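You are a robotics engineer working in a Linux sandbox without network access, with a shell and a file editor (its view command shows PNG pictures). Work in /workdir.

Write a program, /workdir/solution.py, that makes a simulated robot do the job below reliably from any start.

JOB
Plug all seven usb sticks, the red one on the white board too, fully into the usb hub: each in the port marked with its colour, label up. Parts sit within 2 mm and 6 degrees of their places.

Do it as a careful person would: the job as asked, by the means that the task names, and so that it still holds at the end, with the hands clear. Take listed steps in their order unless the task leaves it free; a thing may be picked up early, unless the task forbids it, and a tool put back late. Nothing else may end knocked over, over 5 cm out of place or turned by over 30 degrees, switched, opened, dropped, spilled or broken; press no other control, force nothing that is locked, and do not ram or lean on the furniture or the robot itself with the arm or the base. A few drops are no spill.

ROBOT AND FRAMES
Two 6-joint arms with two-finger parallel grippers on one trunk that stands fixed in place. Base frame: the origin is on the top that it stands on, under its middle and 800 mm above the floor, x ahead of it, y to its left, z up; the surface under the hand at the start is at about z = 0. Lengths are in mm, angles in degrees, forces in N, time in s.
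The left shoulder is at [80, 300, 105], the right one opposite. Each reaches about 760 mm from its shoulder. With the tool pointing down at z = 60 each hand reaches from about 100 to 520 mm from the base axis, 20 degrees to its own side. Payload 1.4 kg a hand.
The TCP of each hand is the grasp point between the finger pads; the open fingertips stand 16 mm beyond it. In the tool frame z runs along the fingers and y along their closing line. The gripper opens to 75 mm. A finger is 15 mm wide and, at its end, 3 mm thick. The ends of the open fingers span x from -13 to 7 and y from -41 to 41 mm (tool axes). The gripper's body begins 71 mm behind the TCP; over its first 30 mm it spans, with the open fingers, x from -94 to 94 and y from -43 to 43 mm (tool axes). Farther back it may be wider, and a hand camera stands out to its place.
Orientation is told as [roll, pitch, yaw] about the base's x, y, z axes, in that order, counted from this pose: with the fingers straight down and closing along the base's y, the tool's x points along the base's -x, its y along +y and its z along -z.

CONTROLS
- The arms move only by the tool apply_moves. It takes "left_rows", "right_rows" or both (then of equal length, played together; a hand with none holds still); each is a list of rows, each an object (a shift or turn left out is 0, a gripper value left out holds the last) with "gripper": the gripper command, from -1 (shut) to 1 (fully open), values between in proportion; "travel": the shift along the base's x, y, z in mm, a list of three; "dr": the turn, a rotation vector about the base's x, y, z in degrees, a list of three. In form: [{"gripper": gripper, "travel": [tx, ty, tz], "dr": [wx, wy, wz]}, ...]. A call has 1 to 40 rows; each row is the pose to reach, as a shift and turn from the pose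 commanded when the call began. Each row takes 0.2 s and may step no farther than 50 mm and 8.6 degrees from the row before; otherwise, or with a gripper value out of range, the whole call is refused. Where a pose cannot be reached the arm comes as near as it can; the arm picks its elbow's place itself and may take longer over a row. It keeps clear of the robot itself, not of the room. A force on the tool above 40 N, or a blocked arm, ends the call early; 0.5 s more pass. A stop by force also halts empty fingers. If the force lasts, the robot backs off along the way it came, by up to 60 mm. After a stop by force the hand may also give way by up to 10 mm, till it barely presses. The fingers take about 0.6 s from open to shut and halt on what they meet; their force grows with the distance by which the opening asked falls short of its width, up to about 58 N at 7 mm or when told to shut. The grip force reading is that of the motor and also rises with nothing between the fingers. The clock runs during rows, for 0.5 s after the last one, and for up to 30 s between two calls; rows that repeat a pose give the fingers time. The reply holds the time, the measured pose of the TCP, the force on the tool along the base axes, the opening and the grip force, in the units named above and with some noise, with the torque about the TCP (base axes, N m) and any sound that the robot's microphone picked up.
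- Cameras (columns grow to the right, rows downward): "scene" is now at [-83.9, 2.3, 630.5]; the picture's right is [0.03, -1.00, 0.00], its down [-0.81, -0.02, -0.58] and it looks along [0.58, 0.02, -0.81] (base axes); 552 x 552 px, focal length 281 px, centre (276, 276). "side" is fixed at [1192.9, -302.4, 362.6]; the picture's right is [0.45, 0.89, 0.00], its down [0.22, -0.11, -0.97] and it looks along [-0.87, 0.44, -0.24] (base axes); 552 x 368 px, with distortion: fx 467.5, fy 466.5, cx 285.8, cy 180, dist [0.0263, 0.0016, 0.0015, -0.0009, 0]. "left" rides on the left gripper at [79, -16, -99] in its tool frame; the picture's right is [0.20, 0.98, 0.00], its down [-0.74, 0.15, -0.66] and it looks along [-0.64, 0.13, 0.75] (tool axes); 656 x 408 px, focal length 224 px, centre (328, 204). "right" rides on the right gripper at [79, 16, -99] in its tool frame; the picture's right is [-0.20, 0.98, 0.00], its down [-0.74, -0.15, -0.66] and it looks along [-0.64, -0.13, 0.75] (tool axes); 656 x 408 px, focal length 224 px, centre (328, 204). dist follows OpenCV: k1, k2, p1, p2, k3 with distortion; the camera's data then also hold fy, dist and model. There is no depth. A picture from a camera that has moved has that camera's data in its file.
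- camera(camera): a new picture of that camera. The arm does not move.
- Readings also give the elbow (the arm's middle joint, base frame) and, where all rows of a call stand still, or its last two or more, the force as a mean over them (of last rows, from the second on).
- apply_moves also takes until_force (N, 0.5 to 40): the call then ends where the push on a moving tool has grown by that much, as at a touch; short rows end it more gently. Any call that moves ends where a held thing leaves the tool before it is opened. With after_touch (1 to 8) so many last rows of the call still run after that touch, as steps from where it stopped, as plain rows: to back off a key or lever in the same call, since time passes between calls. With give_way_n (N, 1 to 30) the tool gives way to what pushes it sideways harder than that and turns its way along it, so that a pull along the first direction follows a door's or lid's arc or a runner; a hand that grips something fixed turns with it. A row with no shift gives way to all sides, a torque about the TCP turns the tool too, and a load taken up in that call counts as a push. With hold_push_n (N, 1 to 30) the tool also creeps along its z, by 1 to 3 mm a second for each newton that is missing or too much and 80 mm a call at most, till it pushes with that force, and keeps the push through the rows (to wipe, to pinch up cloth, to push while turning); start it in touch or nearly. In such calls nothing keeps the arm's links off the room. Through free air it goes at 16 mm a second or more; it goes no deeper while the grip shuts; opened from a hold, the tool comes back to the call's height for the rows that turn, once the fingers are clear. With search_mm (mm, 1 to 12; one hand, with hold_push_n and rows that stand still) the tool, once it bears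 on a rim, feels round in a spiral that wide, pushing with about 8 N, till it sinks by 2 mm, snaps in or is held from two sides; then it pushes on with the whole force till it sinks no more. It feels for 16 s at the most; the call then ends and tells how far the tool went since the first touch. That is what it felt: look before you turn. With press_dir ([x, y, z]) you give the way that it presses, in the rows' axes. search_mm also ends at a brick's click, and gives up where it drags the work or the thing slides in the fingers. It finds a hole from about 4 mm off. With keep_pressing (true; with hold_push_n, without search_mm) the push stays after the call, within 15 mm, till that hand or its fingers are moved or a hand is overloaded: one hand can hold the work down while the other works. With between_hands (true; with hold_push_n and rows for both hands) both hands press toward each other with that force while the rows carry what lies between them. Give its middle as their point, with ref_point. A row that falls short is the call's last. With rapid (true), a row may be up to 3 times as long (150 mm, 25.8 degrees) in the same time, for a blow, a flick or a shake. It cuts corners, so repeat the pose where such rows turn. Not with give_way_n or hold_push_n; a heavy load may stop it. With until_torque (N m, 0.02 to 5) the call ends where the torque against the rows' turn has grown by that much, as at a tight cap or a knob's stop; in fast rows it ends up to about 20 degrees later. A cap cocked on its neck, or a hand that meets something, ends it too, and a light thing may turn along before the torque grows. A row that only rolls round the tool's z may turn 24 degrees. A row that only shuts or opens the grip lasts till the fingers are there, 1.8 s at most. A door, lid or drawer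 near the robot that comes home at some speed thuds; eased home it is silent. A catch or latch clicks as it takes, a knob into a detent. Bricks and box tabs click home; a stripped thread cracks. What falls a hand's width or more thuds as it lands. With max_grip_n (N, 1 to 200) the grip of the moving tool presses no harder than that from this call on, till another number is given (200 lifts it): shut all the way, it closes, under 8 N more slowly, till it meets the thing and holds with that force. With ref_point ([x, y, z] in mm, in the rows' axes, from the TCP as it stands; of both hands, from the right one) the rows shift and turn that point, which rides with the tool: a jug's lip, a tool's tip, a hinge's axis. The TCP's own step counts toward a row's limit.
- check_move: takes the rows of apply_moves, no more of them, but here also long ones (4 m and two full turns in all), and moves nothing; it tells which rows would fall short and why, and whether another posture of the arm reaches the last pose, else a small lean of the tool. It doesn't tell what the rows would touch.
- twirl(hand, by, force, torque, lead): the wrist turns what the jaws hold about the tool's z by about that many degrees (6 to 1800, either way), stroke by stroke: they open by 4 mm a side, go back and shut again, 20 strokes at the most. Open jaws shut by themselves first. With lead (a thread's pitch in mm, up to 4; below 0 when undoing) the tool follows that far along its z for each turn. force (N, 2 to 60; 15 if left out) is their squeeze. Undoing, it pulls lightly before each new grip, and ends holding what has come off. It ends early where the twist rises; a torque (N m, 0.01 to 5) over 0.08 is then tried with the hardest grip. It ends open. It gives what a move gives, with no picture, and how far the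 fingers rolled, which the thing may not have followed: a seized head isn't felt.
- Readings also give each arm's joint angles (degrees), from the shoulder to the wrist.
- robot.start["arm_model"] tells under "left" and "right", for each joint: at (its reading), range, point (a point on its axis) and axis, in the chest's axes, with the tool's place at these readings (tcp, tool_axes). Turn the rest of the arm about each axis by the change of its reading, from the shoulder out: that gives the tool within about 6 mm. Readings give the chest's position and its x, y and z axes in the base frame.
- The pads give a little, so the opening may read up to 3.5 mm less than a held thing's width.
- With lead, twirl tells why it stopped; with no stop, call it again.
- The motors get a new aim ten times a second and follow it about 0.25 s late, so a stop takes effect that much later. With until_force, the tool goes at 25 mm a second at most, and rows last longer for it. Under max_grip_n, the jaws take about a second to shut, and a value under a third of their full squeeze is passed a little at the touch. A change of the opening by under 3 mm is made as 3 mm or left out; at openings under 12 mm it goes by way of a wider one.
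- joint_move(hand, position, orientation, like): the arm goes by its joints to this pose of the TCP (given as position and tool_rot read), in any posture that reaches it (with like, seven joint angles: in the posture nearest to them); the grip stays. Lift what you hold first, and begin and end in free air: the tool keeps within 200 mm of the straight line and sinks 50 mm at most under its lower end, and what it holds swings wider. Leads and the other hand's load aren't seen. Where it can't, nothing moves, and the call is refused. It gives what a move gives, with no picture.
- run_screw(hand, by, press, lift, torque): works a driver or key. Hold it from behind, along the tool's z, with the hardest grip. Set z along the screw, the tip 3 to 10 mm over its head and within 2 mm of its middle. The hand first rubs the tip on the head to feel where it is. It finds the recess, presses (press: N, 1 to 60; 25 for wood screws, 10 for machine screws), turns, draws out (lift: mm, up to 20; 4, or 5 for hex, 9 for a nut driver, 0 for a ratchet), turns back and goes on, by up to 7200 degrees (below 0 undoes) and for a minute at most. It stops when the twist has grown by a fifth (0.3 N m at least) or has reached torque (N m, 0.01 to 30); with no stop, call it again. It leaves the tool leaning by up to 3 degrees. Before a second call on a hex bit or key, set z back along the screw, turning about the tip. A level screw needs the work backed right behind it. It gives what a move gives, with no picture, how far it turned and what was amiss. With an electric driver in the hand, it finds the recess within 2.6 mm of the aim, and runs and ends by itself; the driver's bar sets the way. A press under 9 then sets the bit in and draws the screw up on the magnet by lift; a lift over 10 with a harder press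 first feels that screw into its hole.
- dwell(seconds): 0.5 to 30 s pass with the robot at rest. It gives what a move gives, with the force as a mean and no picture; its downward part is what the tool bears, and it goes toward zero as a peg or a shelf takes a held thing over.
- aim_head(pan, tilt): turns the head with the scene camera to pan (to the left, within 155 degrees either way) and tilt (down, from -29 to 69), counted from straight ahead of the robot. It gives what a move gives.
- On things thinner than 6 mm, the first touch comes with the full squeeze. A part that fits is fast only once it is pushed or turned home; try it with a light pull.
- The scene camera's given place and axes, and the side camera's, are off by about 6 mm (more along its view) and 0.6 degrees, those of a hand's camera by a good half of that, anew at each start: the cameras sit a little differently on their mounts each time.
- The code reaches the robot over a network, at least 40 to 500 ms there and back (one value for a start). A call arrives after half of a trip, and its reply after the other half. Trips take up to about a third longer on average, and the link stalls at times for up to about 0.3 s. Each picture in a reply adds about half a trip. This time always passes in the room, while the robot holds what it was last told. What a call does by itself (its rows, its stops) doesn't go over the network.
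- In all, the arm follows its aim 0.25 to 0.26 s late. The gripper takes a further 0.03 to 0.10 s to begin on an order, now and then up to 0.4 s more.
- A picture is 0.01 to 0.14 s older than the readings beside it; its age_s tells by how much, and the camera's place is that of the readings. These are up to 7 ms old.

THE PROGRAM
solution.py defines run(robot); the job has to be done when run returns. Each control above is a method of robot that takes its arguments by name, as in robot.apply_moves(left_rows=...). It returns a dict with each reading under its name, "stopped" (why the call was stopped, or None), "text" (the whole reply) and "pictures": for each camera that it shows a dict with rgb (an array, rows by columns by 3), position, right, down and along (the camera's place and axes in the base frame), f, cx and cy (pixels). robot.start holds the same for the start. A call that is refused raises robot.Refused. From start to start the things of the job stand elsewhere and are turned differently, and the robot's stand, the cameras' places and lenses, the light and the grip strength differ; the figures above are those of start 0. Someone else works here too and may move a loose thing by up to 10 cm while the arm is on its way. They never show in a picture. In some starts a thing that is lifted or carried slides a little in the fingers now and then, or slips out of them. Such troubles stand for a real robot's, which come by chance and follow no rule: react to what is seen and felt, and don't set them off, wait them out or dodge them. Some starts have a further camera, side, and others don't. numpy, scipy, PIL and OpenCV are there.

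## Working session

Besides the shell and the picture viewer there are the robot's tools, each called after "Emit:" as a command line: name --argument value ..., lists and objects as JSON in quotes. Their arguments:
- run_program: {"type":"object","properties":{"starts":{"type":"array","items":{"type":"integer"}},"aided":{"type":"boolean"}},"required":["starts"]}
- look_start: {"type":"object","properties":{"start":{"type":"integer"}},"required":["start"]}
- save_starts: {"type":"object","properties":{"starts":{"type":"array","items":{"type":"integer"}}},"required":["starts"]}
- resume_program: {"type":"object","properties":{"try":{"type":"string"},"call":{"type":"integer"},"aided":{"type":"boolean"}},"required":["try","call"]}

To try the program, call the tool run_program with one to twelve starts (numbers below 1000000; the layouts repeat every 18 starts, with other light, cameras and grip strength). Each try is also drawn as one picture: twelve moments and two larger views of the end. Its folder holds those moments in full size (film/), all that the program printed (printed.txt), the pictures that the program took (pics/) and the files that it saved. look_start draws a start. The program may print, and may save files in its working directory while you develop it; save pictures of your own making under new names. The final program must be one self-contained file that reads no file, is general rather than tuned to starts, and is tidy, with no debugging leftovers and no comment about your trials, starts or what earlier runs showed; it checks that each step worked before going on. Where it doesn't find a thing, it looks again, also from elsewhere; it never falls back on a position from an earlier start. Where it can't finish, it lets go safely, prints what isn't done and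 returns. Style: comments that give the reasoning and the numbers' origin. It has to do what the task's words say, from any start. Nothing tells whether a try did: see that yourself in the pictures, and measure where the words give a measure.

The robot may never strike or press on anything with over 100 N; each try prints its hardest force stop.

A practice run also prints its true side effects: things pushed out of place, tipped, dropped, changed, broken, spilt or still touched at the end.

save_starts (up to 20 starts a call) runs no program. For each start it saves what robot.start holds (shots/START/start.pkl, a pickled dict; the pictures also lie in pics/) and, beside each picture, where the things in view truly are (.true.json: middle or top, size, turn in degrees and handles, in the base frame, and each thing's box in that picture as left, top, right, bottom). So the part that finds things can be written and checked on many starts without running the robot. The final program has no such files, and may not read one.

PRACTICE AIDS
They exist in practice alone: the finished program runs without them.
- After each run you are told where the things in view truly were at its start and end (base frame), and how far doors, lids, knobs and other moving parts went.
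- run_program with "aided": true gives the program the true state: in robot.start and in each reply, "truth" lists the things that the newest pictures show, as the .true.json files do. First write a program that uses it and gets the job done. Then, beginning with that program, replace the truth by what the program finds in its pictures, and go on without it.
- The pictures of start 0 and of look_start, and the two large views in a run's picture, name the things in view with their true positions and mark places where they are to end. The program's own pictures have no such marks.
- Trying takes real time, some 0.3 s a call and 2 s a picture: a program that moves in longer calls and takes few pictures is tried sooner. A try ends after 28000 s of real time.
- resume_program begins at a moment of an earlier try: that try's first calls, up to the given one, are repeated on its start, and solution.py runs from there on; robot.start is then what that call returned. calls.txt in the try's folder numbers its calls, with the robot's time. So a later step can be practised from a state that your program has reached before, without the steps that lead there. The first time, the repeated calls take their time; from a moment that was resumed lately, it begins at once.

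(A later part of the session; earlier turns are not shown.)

```bash
cd /workdir; cat dev/p3.py
```

```text
# ---------------------------------------------------------------------------- the sticks

def arc(x, y, half_x, half_y, first, last):
    angles = np.radians(np.linspace(first, last, 9))
    return np.c_[x + half_x * np.cos(angles), y + half_y * np.sin(angles)]


# The pen strokes of the white stick's label, in the stick's frame. That stick has the table's
# colour, so its lettering is most of what there is to see.
LETTERS = (arc(-9.75, 0, 2.25, 2.1, -130, 130), arc(-15.15, 0, 2.3, 2.1, 0, 360),
           np.r_[[(-19.05, 2.1), (-19.05, -2.1)], arc(-20.5, -0.9, 1.9, 1.2, 270, 90), [(-19.05, 0.3)]],
           np.array([(-24.0, -2.1), (-25.55, 0.3), (-25.55, 2.1), (-25.55, 0.3), (-27.1, -2.1)]))
STROKES = np.concatenate([np.stack([line[:-1], line[1:]], 1) for line in LETTERS])


def paper_of(colour):
    return np.array((1, 0.97, 0.75) if colour == "red" else (1, 1, 1))


def stick_corners(margin=0.0):
    return np.array([(x, y, z) for x in (-BODY_LENGTH - margin, PLUG_LENGTH + margin)
                     for y in (-BODY_HALF_WIDTH - margin, BODY_HALF_WIDTH + margin)
                     for z in (-BODY_HALF_HEIGHT, BODY_HALF_HEIGHT)])


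def stick_at(middle, yaw):
    return frame(middle, yaw=yaw) @ frame((-STICK_MIDDLE, 0, 0))


def middle_of(S):
    return carry(S, (STICK_MIDDLE, 0, 0))


class StickDrawing:
    """How much of each pixel the parts of a stick cover, for its pose T in the camera's frame."""

    def __init__(self, T, rays, colour, blur):
        self.level = on_plane(T, rays, 2, 0)
        self.rise = on_plane(T, rays, 2, 1) - self.level
        self.colour, self.blur = colour, blur
        top, low = BODY_HALF_HEIGHT, PLUG_HALF_HEIGHT
        top_edge, plug_top = self.body_edge(top), self.plug_edge(low)
        upper = np.minimum(top_edge, self.body_edge(low))
        whole = np.minimum(upper, np.minimum(self.body_edge(-0.6), self.body_edge(-3.3)))
        plug = np.minimum(plug_top, np.minimum(self.plug_edge(0), self.plug_edge(-low)))
        self.outline = np.minimum(whole, plug)
        # The body's upper half hides the plug, and the plug hides the body's lower half.
        upper, plug = cover(upper, blur), cover(plug, blur)
        self.plug, self.plug_top = plug * (1 - upper), cover(plug_top, blur) * (1 - upper)
        self.body = upper + (cover(whole, blur) - upper) * (1 - plug)
        self.ground = 1 - self.body - self.plug
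        self.top = cover(top_edge + 0.1, blur)
        # The picture's blur in mm, along and across the stick.
        self.smear = [blur * np.median(np.hypot(*np.gradient(c[::2, ::2]))) / 2 for c in self.at(0)]
        x, y = self.at(low)
        self.windows = self.spot(x - 7.4, np.abs(y) - 3.0, 0.85, 0.93) * (1 - upper)
        self.x, self.y = x, y = self.at(top)
        self.hole = self.spot(x + 39.35, y - 3.0, 1.0, 1.0)
        self.unknown, self.text = np.zeros(x.shape, bool), np.zeros(x.shape)
        if colour == "red":
            # Its label is a blank pad, 1.1 mm thick.
            pad = [rounded_box(a + 8.1, b, 7.75, 6.9, 1.0) for a, b in ((x, y), self.at(top + 1.1))]
            self.label = cover(np.minimum(*pad), blur)
            return
        self.label = cover(rounded_box(x - LABEL_X, y, 13.3, 6.8, 1.2), blur)
        self.text = 0.4 * self.spot(x - LABEL_X, y, 9.7, 2.6)
        if colour != "white":
            self.unknown = rounded_box(x - LABEL_X, y, 11.5, 4.8, 2.0) < 0
        elif np.mean(self.smear) < 1.3:
            self.text = 0.85 * self.lettering()

    def at(self, z):
        return np.moveaxis((self.level + self.rise * z)[..., :2], -1, 0)

    def body_edge(self, z):
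        x, y = self.at(z)
        half = BODY_LENGTH / 2
        return rounded_box(x + half, y, half, BODY_HALF_WIDTH, np.where(x < -half, 7.8, 2.4))

    def plug_edge(self, z):
        x, y = self.at(z)
        return rounded_box(x - PLUG_LENGTH / 2 + 1, y, PLUG_LENGTH / 2 + 1, PLUG_HALF_WIDTH, 0.3)

    def spot(self, x, y, half_x, half_y):
        """A rectangle that may be smaller than the blur."""
        return band(x, half_x, self.smear[0]) * band(y, half_y, self.smear[1])

    def lettering(self):
        smear = np.mean(self.smear)
        near = rounded_box(self.x - LABEL_X, self.y, 10.5, 2.7, 0) < 3 * smear
        points = np.c_[self.x[near], self.y[near]][:, None] - STROKES[:, 0]
        way = STROKES[:, 1] - STROKES[:, 0]
        share = np.clip((points * way).sum(-1) / (way ** 2).sum(-1), 0, 1)
        ink = np.zeros(near.shape)
        ink[near] = band(np.linalg.norm(points - share[..., None] * way, axis=-1).min(1), 0.45, smear)
        return ink

    def layers(self):
        """The stick's parts, with shading that changes round its sides and on the ground by them."""
        u, v = (self.x - STICK_MIDDLE) / 30, self.y / 15
        sides = self.body - self.top
        shadow = self.ground * np.exp(-np.maximum(self.outline, 0) / 2)
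        return np.stack([self.top, self.top * u, self.label, self.text, self.hole, self.plug, self.plug_top,
                         self.windows, *(part * k for part in (sides, shadow) for k in (1, u, v))], -1)

    def template(self, sigma):
        """The stick's usual contrast on a grey ground (a label's brightness is 1), and weights.

        The metal plug may mirror a lamp or the dark room, so it counts for little.
        """
        tint = np.array(TINT[self.colour])
        shadow = 0.3 * np.exp(-np.maximum(self.outline, 0) / 2.5)
        image = (0.6 * self.body + 0.4 * self.top - 0.7 * self.hole)[..., None] * tint
        image += self.label[..., None] * (paper_of(self.colour) - tint)
        greys = 0.85 * self.ground * (1 - shadow) - self.text + 0.6 * self.plug - 0.5 * self.windows
        weights = (self.outline < 4) * np.where(self.at(0)[0] < -0.5, 1, 0.15 if self.colour == "white" else 1)
        return (contrast(170 * np.maximum(image + greys[..., None], 0), np.ones(weights.shape), sigma),
                weights.astype(np.float32))


def spot_sticks(view, colour, centre, reach, blind):
    """The likeliest poses of a stick within reach mm of centre and level with it.

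    The picture is laid onto the plane of the stick's top, where only the heading is open.
    """
    camera = view.pose[:3, 3] - centre
    step = float(np.clip(np.linalg.norm(camera) / view.f * 1.3, 1.5, 2.6))
    half = int(38 / step)
    x_range, y_range = (centre[k] + np.array([-1, 1]) * (reach + half * step) for k in (0, 1))
    image, valid = view.flatten(centre[2] + BODY_HALF_HEIGHT, x_range, y_range, step, blind)
    if valid.mean() < 0.05:
        return []
    image = contrast(image, valid, 7 / step)
    grid = np.arange(-half, half + 1) * step
    rays = np.dstack([*np.meshgrid(grid, grid, indexing="ij"), np.full((len(grid),) * 2, BODY_HALF_HEIGHT)]) - camera
    yaws = np.arange(0, 360, 15)
    scores = [likeness(image, valid, *StickDrawing(stick_at(-camera, yaw), rays, colour, 0.9).template(7 / step))
              for yaw in yaws]
    scores, best = np.max(scores, 0), yaws[np.argmax(scores, 0)]
    rows, columns = np.nonzero((scores == cv2.dilate(scores, np.ones((half, half)))) & (scores > 0.3))
    peaks = sorted(zip(rows, columns), key=lambda at: -scores[at])[:3]
    return [stick_at(centre + (i * step - reach, j * step - reach, 0), best[i, j]) for i, j in peaks]


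def match_stick(view, T, colour, radius, close=False):
    """The best likeness of a drawn stick within radius pixels of T, and the pose there.

    From close by the pattern on its top is enough, so shadows and background can be left out.
    """
    box = view.box_round(view.project(T, stick_corners(9)))
    if box is None or T[2, 3] < 40:
        return 0.0, T
    drawing = StickDrawing(T, view.rays(box), colour, 0.9)
    sigma = 1.5 if close else min(5 * view.f / T[2, 3], 6)
    template, weights = drawing.template(sigma)
    if close:
        top = (drawing.body_edge(BODY_HALF_HEIGHT) < -1) & ~drawing.unknown
        weights = top * np.where(cut(view.hidden, box), 0.2, 1).astype(np.float32)
    wide = np.array(box) + (0, 0, 2 * radius, 2 * radius)
    image, valid = (cut(cv2.copyMakeBorder(a, *[radius] * 4, cv2.BORDER_CONSTANT), wide)
                    for a in (view.rgb, 1 - view.hidden))
    image = contrast(cv2.GaussianBlur(image, (0, 0), 0.6), valid, sigma)
    _, score, _, at = cv2.minMaxLoc(likeness(image, valid, template, weights))
    return score, frame((*((np.array(at) - radius) / view.f * T[2, 3]), 0)) @ T


def at_known_distance(T, spread):
    """The stiffness for a stick at T that may move within spread, but not along the line of sight.

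    One picture tells that distance only to some millimetres, and mostly too short.
    """
    middle = np.array([STICK_MIDDLE, 0, 0])
    sight = middle - inv(T)[:3, 3]
    sight /= np.linalg.norm(sight)
    return within(spread, np.r_[sight, np.radians(np.cross(middle, sight))])


def along_sight(S, camera, normal, distance):
    """The stick S, slid along the line of sight till it has moved by distance along normal."""
    sight = middle_of(S) - camera
    return frame(sight * distance / (sight @ normal)) @ S


def fit_stick(view, T, colour, stiffness, prior=None):
    """Fits a stick whose pose T is good to about two pixels, first in a blurred picture.

    Returns the pose in the camera's frame, how dark the lettering is (0 to about 1) and the
    misfit, or None if too little of the stick is in sight.
    """
    prior = T if prior is None else prior
    for blur in (1.6, 0.9):
        box = view.box_round(view.project(T, stick_corners(6)))
        if box is None:
            return None
        rays = view.rays(box)
        drawing = StickDrawing(T, rays, colour, blur)
        mask = (drawing.outline < 1.5 + blur) & ~drawing.unknown
        seen = mask & (cut(view.hidden, box) == 0)
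        if seen.sum() < max(60, 0.4 * mask.sum()):
            return None
        image = cv2.GaussianBlur(view.rgb, (0, 0), np.sqrt(blur ** 2 - BLUR ** 2))
        patch = (high_pass(cut(image, box), seen, 2 + blur)[seen],
                 lambda P: high_pass(StickDrawing(P, rays, colour, blur).layers(), seen, 2 + blur)[seen])
        T, _, [(paint, misfit)] = match_layers([patch], T, stiffness, prior, 6)
    return T, -paint[3].mean() / cut(image, box)[seen].mean(), misfit


def colour_of(view, T, guess):
    """The colour of the stick at T, from the hue of its body against that of its label."""
    box = view.box_round(view.project(T, stick_corners(4)))
    drawing = StickDrawing(T, view.rays(box), guess, 1.0)
    seen = (drawing.outline < 2) & ~drawing.unknown & (cut(view.hidden, box) == 0)
    layers = np.stack([drawing.top - drawing.label, drawing.label, drawing.body - drawing.top, drawing.text,
                       drawing.plug, drawing.ground], -1)[seen]
    body, label = np.linalg.solve(layers.T @ layers + 0.01 * np.eye(6), layers.T @ cut(view.rgb, box)[seen])[:2]
    # The share of red, green and blue light that the body swallows; blur thins all three alike.
    swallowed = 1 - body / np.maximum(label / paper_of(guess), 1)
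    if np.linalg.norm(swallowed) < 0.4:
        return "white"
    usual = {colour: 1 - np.array(tint) for colour, tint in TINT.items() if colour != "white"}
    return max(usual, key=lambda colour: usual[colour] @ swallowed / np.linalg.norm(usual[colour]))


def find_sticks(view, colour, centre, reach, blind=()):
    """Likeness and rough pose of the things round centre that look like this stick, best first."""
    found = []
    for S in spot_sticks(view, colour, np.array(centre, float), reach, blind):
        guesses = [inv(view.pose) @ stick_at(middle_of(S), heading(S) + turn) for turn in (-6, 0, 6, 174, 180, 186)]
        score, T = max((match_stick(view, T, colour, 4) for T in guesses), key=lambda match: match[0])
        if score > 0.4:
            found.append((score - 0.25 * (colour_of(view, T, colour) != colour), view.pose @ T))
    return sorted(found, key=lambda entry: -entry[0])
```

```bash
cd /workdir; cat dev/p4.py
```

```text
# ---------------------------------------------------------------------------- the arms

# What is unknown about an arm, as mean and spread: six joint offsets (degrees), the camera's
# shift (mm) and turn on its mount, and how far shoulder, elbow and wrist bend (degrees per N m).
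ERROR_MEAN = np.r_[np.zeros(12), 0.05, 0.4, 1.2]
ERROR_SPREAD = np.r_[np.full(6, 2.5), np.full(3, 3.0), np.full(3, 0.35), 0.1, 0.2, 0.4]
# Friction leaves each joint about this many degrees short of its aim. Shaking the aims by as
# much frees the joints; with these signs their effects at the fingertips nearly cancel.
SHAKE = np.array([0.17, 0.3, -0.3, 0.4, 0.2, 0.2])
WIGGLE = np.outer((3, -2.2, 1.6, -1.1, 0.6, 0), SHAKE)
# Degrees by which each joint yields to a N m, in its servo and its gears together.
YIELD = np.array([0.74, 0.74, 0.74, 3.5, 3.5, 3.5])
# At this height of the TCP, fingers and stick pass 20 mm over the pins that stand behind the hub.
CARRY_HEIGHT = 92.0


class Trouble(Exception):
    """A step did not work."""


class Hand:
    """One arm. All poses are true ones: readings are corrected by the arm's error model.

    A path is an array of joint readings to aim at, one after the other. The robot is commanded
    to each aim plus a small trim that makes up for the sag at the present place.
    """

    def __init__(self, robot, side):
        self.robot, self.side = robot, side
        self.outward = 1 if side == "left" else -1
        self.chain = Chain(robot.start["arm_model"][side], np.array(robot.start["chest position"]))
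        self.errors = ERROR_MEAN.copy()
        self.read(robot.start)
        self.start_afresh()
        self.mount = inv(self.chain.forward(self.q)[0]) @ camera_pose(robot.start["pictures"][side])
        self.held = self.partner = None

    def read(self, reply):
        # The pose reading is steadier than the joints' own.
        reading = tool_frame(reply[self.side + "_position"], *reply[self.side + "_tool_rot"])
        joints = np.array(reply[self.side + "_joint angles"])[self.chain.used]
        self.q = self.chain.solve(reading, joints, margin=-5)[0]
        self.opening = reply[self.side + "_grip_width"]
        self.force = np.array(reply[self.side + "_force"])  # DEV

    def start_afresh(self):
        """Counts on from where the arm is, as the robot does after a stop."""
        self.aim = self.command = self.q
        self.trim = np.zeros(6)

    def bend(self, q, errors=None):
        errors = self.errors if errors is None else errors
        return errors[:6] + self.chain.weight_torques(q) * np.r_[0, errors[12:15], errors[14], 0]

    def true_pose(self, q, errors=None):
        return self.chain.forward(q + self.bend(q, errors))[0]

    @property
    def pose(self):
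        return self.true_pose(self.q)

    def camera_in_tool(self, errors=None):
        return self.mount @ nudge((self.errors if errors is None else errors)[6:12])

    def joints_for(self, T, near=None):
        """The joint readings that bring the tool nearest to T, and the miss."""
        return self.chain.solve(T, self.chain.first_guess(T) if near is None else near, self.bend, margin=2.0)

    def at_station(self, bearing, radius, height, pitch=-5.0, turn=0.0):
        """A tool pose told from the arm's foot; bearing and turn count outward."""
        return (frame((*self.chain.foot, 0), yaw=self.outward * bearing)
                @ tool_frame((radius, 0, height), 0, pitch, self.outward * turn))

    def look(self):
        view = View(self.robot.camera(camera=self.side)["pictures"][self.side], self.pose @ self.camera_in_tool())
        tool = inv(self.camera_in_tool())
        for part in (*fingers(BLADE, self.opening), *fingers(SHANK, self.opening)):
            view.hide(tool, part, 2)
        # The gripper's body fills the picture behind the fingers' roots.
        view.hide(tool, [(x, y, -62) for x in (10, -94) for y in (-50, 50)], 3)
        return view

    def line(self, T, step=30.0, start=None):
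        """The path along a straight line to T, in steps of at most step mm."""
        start = self.aim if start is None else start
        first = self.true_pose(start)
        way = gap(T, first)
        count = int(max(np.linalg.norm(way[:3]) / step, np.linalg.norm(way[3:]) / 7)) + 1
        return self.joints_for(np.array([moved(first, way * k / count) for k in range(1, count + 1)]), start)[0]

    def swing(self, start, end):
        """The path by the joints between two postures, lifted where it would dip."""
        share = np.linspace(0, 1, int(np.abs(end - start).max() / 6) + 2)[1:, None]
        path = start + share * (end - start)
        poses = self.true_pose(path)
        heights = self.true_pose(np.array([start, end]))[:, 2, 3]
        poses[:, 2, 3] = np.maximum(poses[:, 2, 3], min(heights.max(), CARRY_HEIGHT) * 4 * (share * (1 - share))[:, 0]
                                    + heights.min() * (1 - 2 * share[:, 0]) ** 2)
        return self.joints_for(poses, path)[0]

    def unfolded(self, q):
        """A posture near q at middle reach, from which the arm can swing round freely."""
        T = self.true_pose(q)
        if 200 < np.linalg.norm(T[:2, 3] - self.chain.foot) < 440:
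            return q
        bearing = self.outward * self.chain.axes[0, 2] * q[0]
        return np.r_[self.joints_for(self.at_station(bearing, 330, CARRY_HEIGHT + 15))[0][:5], q[5]]

    def route(self, T, then=()):
        """Paths over everything on the table and down to T, or None if the robot cannot follow any.

        The path then must also be in reach from there.
        """
        goal, miss = self.joints_for(T)
        if miss > 15:
            return None
        now = self.true_pose(self.aim)
        # Close to its own foot the arm cannot rise so high; there it is enough to clear the hub.
        for height in (CARRY_HEIGHT, HUB_SIZE[2] + 24):
            up = self.line(raised(now, max(0, height - now[2, 3])))
            down = np.vstack([self.line(raised(T, max(0, height - T[2, 3])), start=goal)[::-1], goal])
            stops = [up[-1], self.unfolded(up[-1]), self.unfolded(down[0]), down[0]]
            over = np.vstack([up, up[-1], *(self.swing(a, b) for a, b in zip(stops, stops[1:]) if a is not b)])
            if self.can_follow(np.vstack([over, down, *then]), len(down) + len(then)):
                return over, down
        return None

    def rows(self, path):
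        start, poses = self.chain.forward(self.command)[0], self.chain.forward(path)[0]
        steps = [gap(T, start) for T in poses]
        # A turn past 180 degrees must be told as such, not as a smaller one the other way round.
        for last, step in zip(steps, steps[1:]):
            if np.linalg.norm(step[3:] - last[3:]) > 180:
                step[3:] *= 1 - 360 / np.linalg.norm(step[3:])
        return [{"travel": step[:3].tolist(), "dr": step[3:].tolist()} for step in steps]

    def can_follow(self, path, keep):
        """Asks the robot whether it reaches all of a path, thinned to 30 rows but for the last keep."""
        head = len(path) - keep
        if len(path) > 30:
            path = np.vstack([path[np.linspace(0, head - 1, 30 - keep).astype(int)], path[head:]])
        try:
            return "fall short" not in self.robot.check_move(**{self.side + "_rows": self.rows(path)})["text"]
        except self.robot.Refused:
            return False

    def follow(self, path, opening=None, **options):
        """Plays a path, in rows that keep well within the robot's 50 mm and 8.6 degrees."""
        path, commands = np.atleast_2d(path), [self.command]
        for q in path + self.trim:
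            poses = self.chain.forward(np.linspace(commands[-1], q, 5))[0]
            steps = np.array([gap(b, a) for a, b in zip(poses, poses[1:])])
            effort = (np.linalg.norm(steps.reshape(4, 2, 3), axis=2) / (45, 7.5)).max()
            commands += list(np.linspace(commands[-1], q, int(4 * effort) + 2)[1:])
        commands = np.array(commands[1:])
        while len(commands):
            rows = self.rows(commands[:40])
            # Rotation vectors are ambiguous near half a turn, so a call ends well before that.
            count = next((k for k, row in enumerate(rows) if np.linalg.norm(row["dr"]) > 110), len(rows))
            if opening is not None:
                rows[0]["gripper"] = float(np.clip(opening / 37.5 - 1, -1, 1))
            reply = self.robot.apply_moves(**{self.side + "_rows": rows[:count]}, **options)
            self.read(reply)
            if "out of reach" in reply["text"] or "leant" in reply["text"]: note("   ??", self.side, [l[:130] for l in reply["text"].split("\n") if "out of reach" in l or "leant" in l], quiet="leant" not in reply["text"])  # DEV
            if reply["stopped"]:
                self.start_afresh()
                raise Trouble(reply["stopped"])
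            self.command, commands = commands[count - 1], commands[count:]
        self.aim = path[-1]

    def travel(self, T, opening=None):
        paths = self.route(T)
        if paths is None:
            raise Trouble("no way there")
        over, down = paths
        self.trim = np.zeros(6)
        self.follow(np.vstack([over, over[-1] + WIGGLE]), opening)
        off = gap(self.true_pose(self.aim), self.pose)  # DEV
        if np.abs(off).max() > 4: note("   ?? off", self.side, off.round(1))  # DEV
        # Up here the arm is free, so it stands where it is commanded, even if a row fell short.
        self.start_afresh()
        if np.abs(down - self.q).max() > 1.5:
            self.follow(down)

    def glide(self, T, step):
        """Goes straight to T and works the joints through their friction there."""
        path = self.line(T, step)
        self.follow(np.vstack([path[:-1], path[-1] + WIGGLE]))

    def settle(self, T, step=15.0, tolerance=1.2):
        """Goes to T through free air and trims what is left, up to the width of the joints' friction."""
        for _ in range(3):
            self.glide(T, step)
            self.trim = np.clip(self.trim + 0.7 * (self.aim - self.q), -0.6, 0.6)
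            miss = np.linalg.norm(gap(T, self.pose)[:3])
            if miss < tolerance:
                return
        if miss > 4:
            raise Trouble("the hand does not get to its place")

    def lead(self, q, point, force):
        """How far the aims must lead the joints q to exert a force on a point, the tool staying as it is."""
        _, points, axes = self.chain.forward(q + self.bend(q))
        return YIELD * (axes * np.cross(point - points, force[..., None, :])).sum(-1) / 1000

    def close(self, limits=(200,)):
        for limit in limits:
            self.follow(self.aim, 0, max_grip_n=limit)

    def open(self, opening):
        self.held = None
        for _ in range(3):
            # The call may be stopped as the stick leaves the fingers.
            with contextlib.suppress(Trouble):
                self.follow(self.aim, opening)
            if self.opening > opening - 5:
                return

    def park(self):
        """Goes out to the arm's own side, clear of the other arm; tells whether it had to move."""
        T = self.at_station(20, 330, 130)
        away = np.linalg.norm(gap(T, self.pose)[:3]) > 30
        if away:
            self.travel(T)
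        return away


def fit_fingers(view, T, opening):
    """The tool's pose in the camera's frame, from the fingertips' outlines; T is good to 6 mm."""
    prior = T
    for blur in (5.0, 2.5, 1.2, 0.8):
        image = cv2.GaussianBlur(view.rgb, (0, 0), np.sqrt(blur ** 2 - BLUR ** 2))
        patches = []
        for blade in fingers(BLADE, opening):
            tip = view.project(T, blade[:4]).mean(0)
            uv = np.round(tip).astype(int) + np.mgrid[-22:23, -22:15].reshape(2, -1).T

            def inside(P, uv=uv, blade=blade):
                corners = view.project(P, blade)
                corners = corners[cv2.convexHull(corners.astype(np.float32), returnPoints=False)[:, 0]]
                normals = (np.roll(corners, -1, 0) - corners)[:, ::-1] * (-1, 1)
                normals /= np.linalg.norm(normals, axis=1, keepdims=True)
                return (uv @ normals.T - (corners * normals).sum(1)).min(1)

            near = np.abs(inside(T)) < 3 + 2.5 * blur
            a, b = ((uv - tip) / 20).T

            def draw(P, near=near, a=a, b=b, inside=inside):
                free = ndtr(-inside(P) / blur)
                return np.stack([np.ones(len(a)), free, free * a, free * b, free * a * a, free * b * b], -1)[near]

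            patches.append((image[uv[near, 1], uv[near, 0]], draw))
        T = match_layers(patches, T, within((6, 6, 6, 0.01, 0.01, 0.01)), prior, 5)[0]
    return T


class HubSurvey:
    """The hub's pose and both arms' errors, fitted together to what the hand cameras see."""

    def __init__(self, hands, pose, order):
        self.hands, self.order, self.marks = hands, order, hub_marks(order)
        self.place = np.r_[pose[:2, 3], heading(pose)]
        # The scene camera's own error is about 10 mm and a degree on the table.
        self.mean = np.r_[ERROR_MEAN, ERROR_MEAN, self.place]
        self.spread = np.r_[ERROR_SPREAD, ERROR_SPREAD, 10, 10, 1.0]
        self.sightings = {hand: [] for hand in hands}
        self.fingertips = {}

    @property
    def pose(self):
        return frame((*self.place[:2], 0), yaw=self.place[2])

    @property
    def corners(self):
        return carry(self.pose, [(x, y * HUB_SIZE[1], z) for x in (0, HUB_SIZE[0]) for y in (-0.5, 0.5)
                                 for z in (0, HUB_SIZE[2])])

    def port(self, colour):
        return frame((0, port_y(colour, self.order), PORT_Z))

    def sight(self, hand, view):
        """Fits the hub in a hand's picture and learns from it."""
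        guess, known = inv(view.pose) @ self.pose, len(self.sightings[hand])
        # An arm's first guess can be more than a port off, so the neighbouring places compete.
        shifts = [0] if known else np.arange(-3, 4) * 0.7 * PORT_PITCH
        fits = [fit_hub(view, guess @ frame((0, y, 0)), self.marks, 50 if known < 2 else 25) for y in shifts]
        fits = [fit_hub(view, fit[0], self.marks, 8) for fit in sorted(filter(None, fits), key=lambda f: -f[2])[:2]]
        fit = max(filter(None, fits), key=lambda f: f[2], default=None)
        note("   hub", hand.side, [f and round(f[2], 2) for f in fits], quiet=True)  # DEV
        if fit is None or fit[2] < (0.8 if known else 1.6):
            return
        # The error model itself is good to about 0.5 mm and 0.1 degrees.
        scatter = np.linalg.inv(fit[1] + 1e-3 * np.eye(6)) + np.diag(np.repeat((0.5, 0.1), 3) ** 2)
        self.sightings[hand].append((hand.q, fit[0], np.linalg.cholesky(np.linalg.inv(scatter)).T))
        self.adjust()

    def learn_fingers(self, hand, views):
        """The fingers stay put in the pictures, so in the mean of them all they stand out alone."""
        mean = copy.copy(views[0])
        mean.rgb = np.mean([view.rgb for view in views], 0)
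        self.fingertips[hand] = carry(fit_fingers(mean, inv(hand.camera_in_tool()), hand.opening), TIP)
        self.adjust()

    def adjust(self):
        def misses(x):
            hub, out = frame((*x[-3:-1], 0), yaw=x[-1]), [(x - self.mean) / self.spread]
            for hand, errors in zip(self.hands, np.split(x[:-3], 2)):
                camera = hand.camera_in_tool(errors)
                if hand in self.fingertips:
                    out.append((carry(camera, self.fingertips[hand]) - TIP) / 0.4)
                tools = hand.true_pose(np.reshape([q for q, _, _ in self.sightings[hand]], (-1, 6)), errors)
                out += [weight @ offset(inv(tool @ camera @ T) @ hub)
                        for tool, (_, T, weight) in zip(tools, self.sightings[hand])]
            return np.concatenate(out)

        x = np.r_[self.hands[0].errors, self.hands[1].errors, self.place]
        fit = least_squares(misses, x, x_scale=self.spread, loss="soft_l1", f_scale=4, max_nfev=12, ftol=1e-3)
        (self.hands[0].errors, self.hands[1].errors), self.place = np.split(fit.x[:-3], 2), fit.x[-3:]
        self.cost = fit.cost  # DEV

    def calibrate(self, hand):
        """Looks at the hub with the wrist turned every way, which tells the joints' errors apart."""
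        side, views = hand.outward, []
        for x, y, z, roll, pitch, yaw in ((-20, 0, 115, 0, -10, 0), (-20, 0, 95, 0, -25, -35), (-10, -20, 90, 0, -20, 30),
                                          (-10, 0, 95, -20, -5, 0), (-10, 0, 95, 20, -5, -10), (-25, 60, 85, 0, -20, 0),
                                          (-25, -60, 85, 0, -25, -20)):
            # The middle of the views is 210 mm inward of the arm's foot, or at the hub's end.
            y = np.clip(hand.chain.foot[1] - side * 210 - self.place[1], -130, 130) + side * y
            try:
                hand.travel(self.pose @ tool_frame((x, y, z), side * roll, pitch, side * yaw))
            except Trouble as e:
                note("   cal skipped", hand.side, y, e)  # DEV
                continue
            views.append(hand.look())
            self.sight(hand, views[-1])
        if len(self.sightings[hand]) >= 3:
            self.learn_fingers(hand, views)
        note("cal", hand.side, len(self.sightings[hand]), hand.errors.round(1), self.place.round(1), round(self.cost))  # DEV
        hand.park()
        return hand in self.fingertips
```

```bash
cd /workdir; cat dev/p5.py dev/rec.py
```

```text
# ---------------------------------------------------------------------------- planning

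ON_HUB = HUB_SIZE[2] + 4.25  # height of the middle of a stick that lies on the hub
PORT = "port"


def hand_points(opening):
    """Points along the edges of both fingers, up to their roots, and on the camera."""
    roots = np.array([(10, 0, -55), (10, 23, -55), (-50, 0, -38), (-50, 12, -38)])
    fronts = np.array([(-92, 0, -47), (-92, 23, -47)])
    edges = [np.linspace(a, b, 8).reshape(-1, 3) for a, b in ((BLADE[:4], BLADE[4:]), (BLADE[4:], roots), (roots[2:], fronts))]
    return np.vstack([*fingers(np.vstack(edges), opening), (94, -25, -85), (94, 25, -85)])


def clearance(tools, opening, boxes):
    """How far the hand keeps from some boxes (frame, half sizes), for a stack of tool poses."""
    least = np.full(tools.shape[:-2], np.inf)
    for T, half in boxes:
        beyond = np.abs(carry_each(inv(T) @ tools, hand_points(opening))) - half
        distance = np.linalg.norm(np.maximum(beyond, 0), axis=-1) + np.minimum(beyond.max(-1), 0)
        least = np.minimum(least, distance.min(-1))
    return least


def stick_box(S):
    return S @ frame((STICK_MIDDLE, 0, 0)), ((BODY_LENGTH + PLUG_LENGTH) / 2, BODY_HALF_WIDTH, BODY_HALF_HEIGHT)


class Grip:
    """A way to hold a stick; pose is the tool's pose in the stick's frame.

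    At turn 0 the fingers' wedges point toward the plug, at 180 toward the tail, and at 90 either
    way the fingers close on the stick's ends. A rolled grip pinches two opposite long edges of
    the body, which friction holds up to about 45 degrees. It lets the wrist stand aside where
    a port lies close in front of the arm's foot.
    """

    def __init__(self, turn, pitch, roll=0):
        self.roll, self.endwise = roll, abs(turn) == 90
        self.opening, self.release = (75, 70) if self.endwise else (30, 27) if roll else (40, 28)
        self.widths = (50, 60) if self.endwise else (16, 23)
        # At turn 0 the hold is just so far back that the wedges stay off the hub's upper edge.
        x = STICK_MIDDLE if self.endwise else -17 if turn else np.clip(-34 - pitch / 2 - abs(roll) / 5, -37, -31)
        # The fingertips' rounded ends touch the ground 1.5 mm before their outlines would.
        depth = 2 + 0.15 * abs(roll) if roll else BODY_HALF_HEIGHT - 1.25
        tool = tool_frame((0, 0, 0), 0, pitch, turn)
        pad = carry(tool, TIP - (pitch / 10, 0, 0))
        tool[:3, 3] = x - pad[0], -pad[1], -depth - carry(tool, BLADE)[:, 2].min()
        self.pose = frame(roll=roll) @ tool
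        self.cost = abs(pitch + 8) / 80 + abs(roll) / 40 + 0.6 * self.endwise
        self.name = (turn, pitch, roll)  # DEV


GRIPS = ([Grip(turn, pitch) for turn in (0, 180, 90, -90) for pitch in (18, 6, -8, -18, -28, -36, -42)]
         + [Grip(0, pitch, side * roll) for side in (1, -1) for roll in (16, 24, 31, 37, 42, 46) for pitch in (-14, -7, 0, 6)])


class Planner:
    """Finds the cheapest series of carries that takes a stick to its port.

    No one grip serves for every stick, and neither arm reaches everywhere, so a stick may be
    put down on the hub's top, a place known to be clear, and taken again another way. Costs
    count in carries; a row of them holds one for each hand and grip.
    """

    def __init__(self, hub):
        self.hub = hub
        self.ways = [(hand, grip) for hand in hub.hands for grip in GRIPS]
        self.doubts, self.reachable = {}, set()
        rolls = np.sign([grip.roll for _, grip in self.ways])
        ys = np.arange(-135, 136, 30)
        # The stick's weight acts about 19 mm behind its front face.
        flat = [frame((HUB_SIZE[0] / 2, y, ON_HUB), yaw=yaw) @ frame((19, 0, 0)) for y in ys for yaw in range(0, 360, 30)]
        # For a rolled grip the tail lies aslant over the front edge, so that one finger can pass below it.
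        edge = [(frame((0, y + 10 * side, ON_HUB), yaw=-45 * side) @ frame((27, 0, 0)), side) for y in ys for side in (1, -1)]
        self.places = hub.pose @ np.array(flat + [S for S, _ in edge])
        self.costs = self.reach_costs(self.places)
        self.costs[:, rolls == 0] += self.room_costs(self.places, [], 5)[:, rolls == 0]
        self.costs[len(flat):] += 0.15
        sides = np.array([0] * len(flat) + [side for _, side in edge])
        self.costs[(rolls != 0) & (rolls != sides[:, None])] = np.inf

    def reach_costs(self, sticks):
        """Rows of costs for being near the limits of an arm."""
        tools, rows = sticks[:, None] @ np.array([grip.pose for grip in GRIPS]), []
        for hand in self.hub.hands:
            q, miss = hand.joints_for(tools)
            slack = np.minimum(q - hand.chain.low, hand.chain.high - q)
            camera = (tools @ hand.mount)[..., :2, 3]
            cost = (np.maximum(0, 1 - slack / 12) ** 2).sum(-1) + [grip.cost for grip in GRIPS]
            # The camera must keep about 100 mm from the arm's foot and 60 from the trunk.
            for centre, room in ((hand.chain.foot, 135), ((0, 0), 95)):
                cost += np.maximum(0, room - np.linalg.norm(camera - centre, axis=-1)) / 60
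            cost += np.maximum(0, -hand.outward * tools[..., 1, 3]) / 250
            rows.append(np.where(miss < 0.5, cost, np.inf))
        return np.hstack(rows)

    def room_costs(self, sticks, others, lift, ported=False):
        """Rows of costs for coming near the table, the hub and other sticks.

        Fingertips are meant to touch what the stick lies on, so the hand counts as lifted a little.
        """
        boxes = [(frame((0, 0, -100)), (2000, 2000, 100)), *map(stick_box, others),
                 (self.hub.pose @ frame((HUB_SIZE[0] / 2, 0, 0)), (HUB_SIZE[0] / 2, HUB_SIZE[1] / 2, HUB_SIZE[2]))]
        room = np.stack([clearance(raised(sticks @ grip.pose, lift), grip.release if ported else grip.opening, boxes)
                         for grip in GRIPS], -1)
        return np.tile(np.where(room > 0, np.maximum(0, 1 - room / 4.5) * 0.7, np.inf), 2)

    def source(self, S, others):
        """The name of the place where a stick lies, and its row of costs."""
        for k, place in enumerate(self.places):
            if np.linalg.norm(middle_of(place) - middle_of(S)) < 6 and abs(wrap(heading(place) - heading(S))) < 8:
                return k, self.costs[k]
        # Far from the hub an arm's heights can be 10 mm off; no stick lies below the table.
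        level = raised(S, max(0, BODY_HALF_HEIGHT - S[2, 3]))
        row = (self.reach_costs(S[None]) + self.room_costs(level[None], others, 5))[0]
        # Wide open fingers may meet something unknown; rolled ones would meet what the stick lies on.
        row += [np.inf if grip.roll else 2.0 * grip.endwise for _, grip in self.ways]
        return tuple(np.round(np.r_[middle_of(S)[:2] / 15, heading(S) / 15])), row

    def port_costs(self, seat, others):
        row = (self.reach_costs(seat[None]) + self.room_costs(seat[None], others, 0, True))[0]
        row[[grip.endwise or grip.pose[0, 0] > 0 for _, grip in self.ways]] = np.inf
        return row

    def way_to_port(self, colour, others):
        """The best hand and grip for a stick that is in its port."""
        seat = self.hub.pose @ self.hub.port(colour)
        row = self.port_costs(seat, others) + self.doubts.get(colour, 0)
        for way in np.argsort(row)[:np.isfinite(row).sum()]:
            if (colour, way) in self.reachable or self.in_reach(*self.ways[way], seat, True):
                return self.ways[way]
        raise Trouble("no hand gets to the port")

    def doubt(self, place, hand, grip, cost=1.5):
        """Makes a way of holding less likely to be chosen again at a place."""
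        self.doubts.setdefault(place, np.zeros(len(self.ways)))[self.ways.index((hand, grip))] += cost

    def plan(self, S, colour, others, ready=None):
        """The first carry as (hand, grip, place, pose there), or None if there is no way.

        The places are named as in source, and a port by its colour. The carry ready, for
        which a hand is already over the stick, is preferred.
        """
        seat = self.hub.pose @ self.hub.port(colour)
        start, first = self.source(S, others)
        names, poses = [*range(len(self.places)), start, colour], [*self.places, S, seat]
        rows = np.vstack([self.costs, first, self.port_costs(seat, others)])
        rows[-2] -= [0.4 * (way == ready) for way in self.ways]
        while True:
            carries = self.cheapest(rows + [self.doubts.get(name, np.zeros(len(self.ways))) for name in names])
            if carries is None:
                return None
            # The robot's own check has the last word; the port is the likeliest to fail it.
            stops = [(node, way) for way, *nodes in carries for node in nodes][::-1]
            for node, way in stops:
                if (names[node], way) not in self.reachable:
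                    if not self.in_reach(*self.ways[way], poses[node], names[node] == colour):
                        note("   blocked", names[node], self.ways[way][0].side, self.ways[way][1].name, quiet=True)  # DEV
                        self.doubt(names[node], *self.ways[way], np.inf)
                        break
                    self.reachable.add((names[node], way))
            else:
                note("  plan", [(self.ways[w][0].side, self.ways[w][1].name, names[b] if b == len(names) - 1 else show(inv(self.hub.pose) @ poses[b])[[1, 5]].round().tolist()) for w, a, b in carries], quiet=True)  # DEV
                way, _, end = carries[0]
                return (*self.ways[way], names[end], poses[end])

    @staticmethod
    def cheapest(rows):
        """The carries (way, from, to) that lead from the last row but one to the last, five at most."""
        total, steps = np.full(len(rows), np.inf), []
        total[-2] = 0
        for _ in range(5):
            taken = total[:, None] + rows + 1
            brought = taken.min(0) + rows
            total = brought.min(1)
            steps.append((taken.argmin(0), brought.argmin(1), total[-1]))
            total[-2:] = np.inf
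        count = int(np.argmin([cost for _, _, cost in steps]))
        if not np.isfinite(steps[count][2]):
            return None
        carries, end = [], len(rows) - 1
        for origins, ways, _ in steps[count::-1]:
            carries.insert(0, (ways[end], origins[ways[end]], end))
            end = carries[0][1]
        return carries

    def in_reach(self, hand, grip, S, ported):
        """Whether the robot gets there, with some play to all sides, and can push at a port."""
        start = -PLUG_LENGTH - 8 if ported else 0
        tools = S @ np.array([frame((x, y, 0)) for x, y in ((start - 4, 0), (start, 5), (start, -5), (4, 0))]) @ grip.pose
        path = hand.joints_for(tools)[0]
        if ported:
            path = np.vstack([path, path[-1] + hand.lead(path[-1], S[:3, 3], 28 * S[:3, 0])])
        # The other arm may be what is in the way.
        return (hand.route(tools[0], path) is not None
                or hand.partner.park() and hand.route(tools[0], path) is not None)


# dev only
import pickle, time
np.set_printoptions(suppress=True, linewidth=190)
REC = None
class Recorder:
    def __init__(self, robot):
        global REC
        REC = self
        self._r = robot; self.start = robot.start; self.Refused = robot.Refused; self.log = [('start', {}, robot.start)]
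        self.spent = {}; self.n = {}; self.kept = []; self.lines = []; self.shots = 0; self.calls = 0; self.t = 0; self.truth = None; self.t0 = time.time()
    def __getattr__(self, name):
        f = getattr(self._r, name)
        def call(**k):
            t=time.time(); o = f(**k); self.spent[name]=self.spent.get(name,0)+time.time()-t; self.n[name]=self.n.get(name,0)+1; self.calls += name != 'check_move'; self.t = o.get('t', self.t)
            if name == 'camera': self.shots += 1; self.truth = o.get('truth')
            self.log.append((name, k, {**{a: b for a, b in o.items() if a != 'pictures'}, 'call': self.calls,
                                       'pictures': {c: {a: b for a, b in p.items() if a != 'rgb'} for c, p in o.get('pictures', {}).items()}}))
            return o
        return call
    def save(self):
        print('real', round(time.time() - self.t0), 'cpu', round(time.process_time()), 'sim', round(self.t), {k[:5]:(self.n[k],round(v)) for k,v in self.spent.items()})
        pickle.dump(self.log, open('log.pkl', 'wb')); pickle.dump(self.kept, open('kept.pkl', 'wb')); open('notes.txt', 'w').write('\n'.join(self.lines) + '\n')
def note(*a, quiet=False):
    line = ' '.join(map(str, a)).replace('np.float64', '').replace('array', '')
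    REC.lines.append('%4d %5.0f ' % (REC.calls, REC.t) + line)
    if not quiet: print(REC.calls, line)
def keep(tag, view, **data):
    REC.kept.append(dict(data, tag=tag, call=view.call, truth=view.truth, pose=view.pose, f=view.f, centre=view.centre, hidden=cv2.imencode('.png', view.hidden)[1]))
_init = View.__init__
def _view(self, *a):
    _init(self, *a); self.call, self.truth = REC.calls, REC.truth
View.__init__ = _view
def rpy(T): return Rotation.from_matrix(T[:3, :3]).as_euler('xyz', degrees=True)
def show(T): return np.r_[T[:3, 3], rpy(T)].round(2)
```

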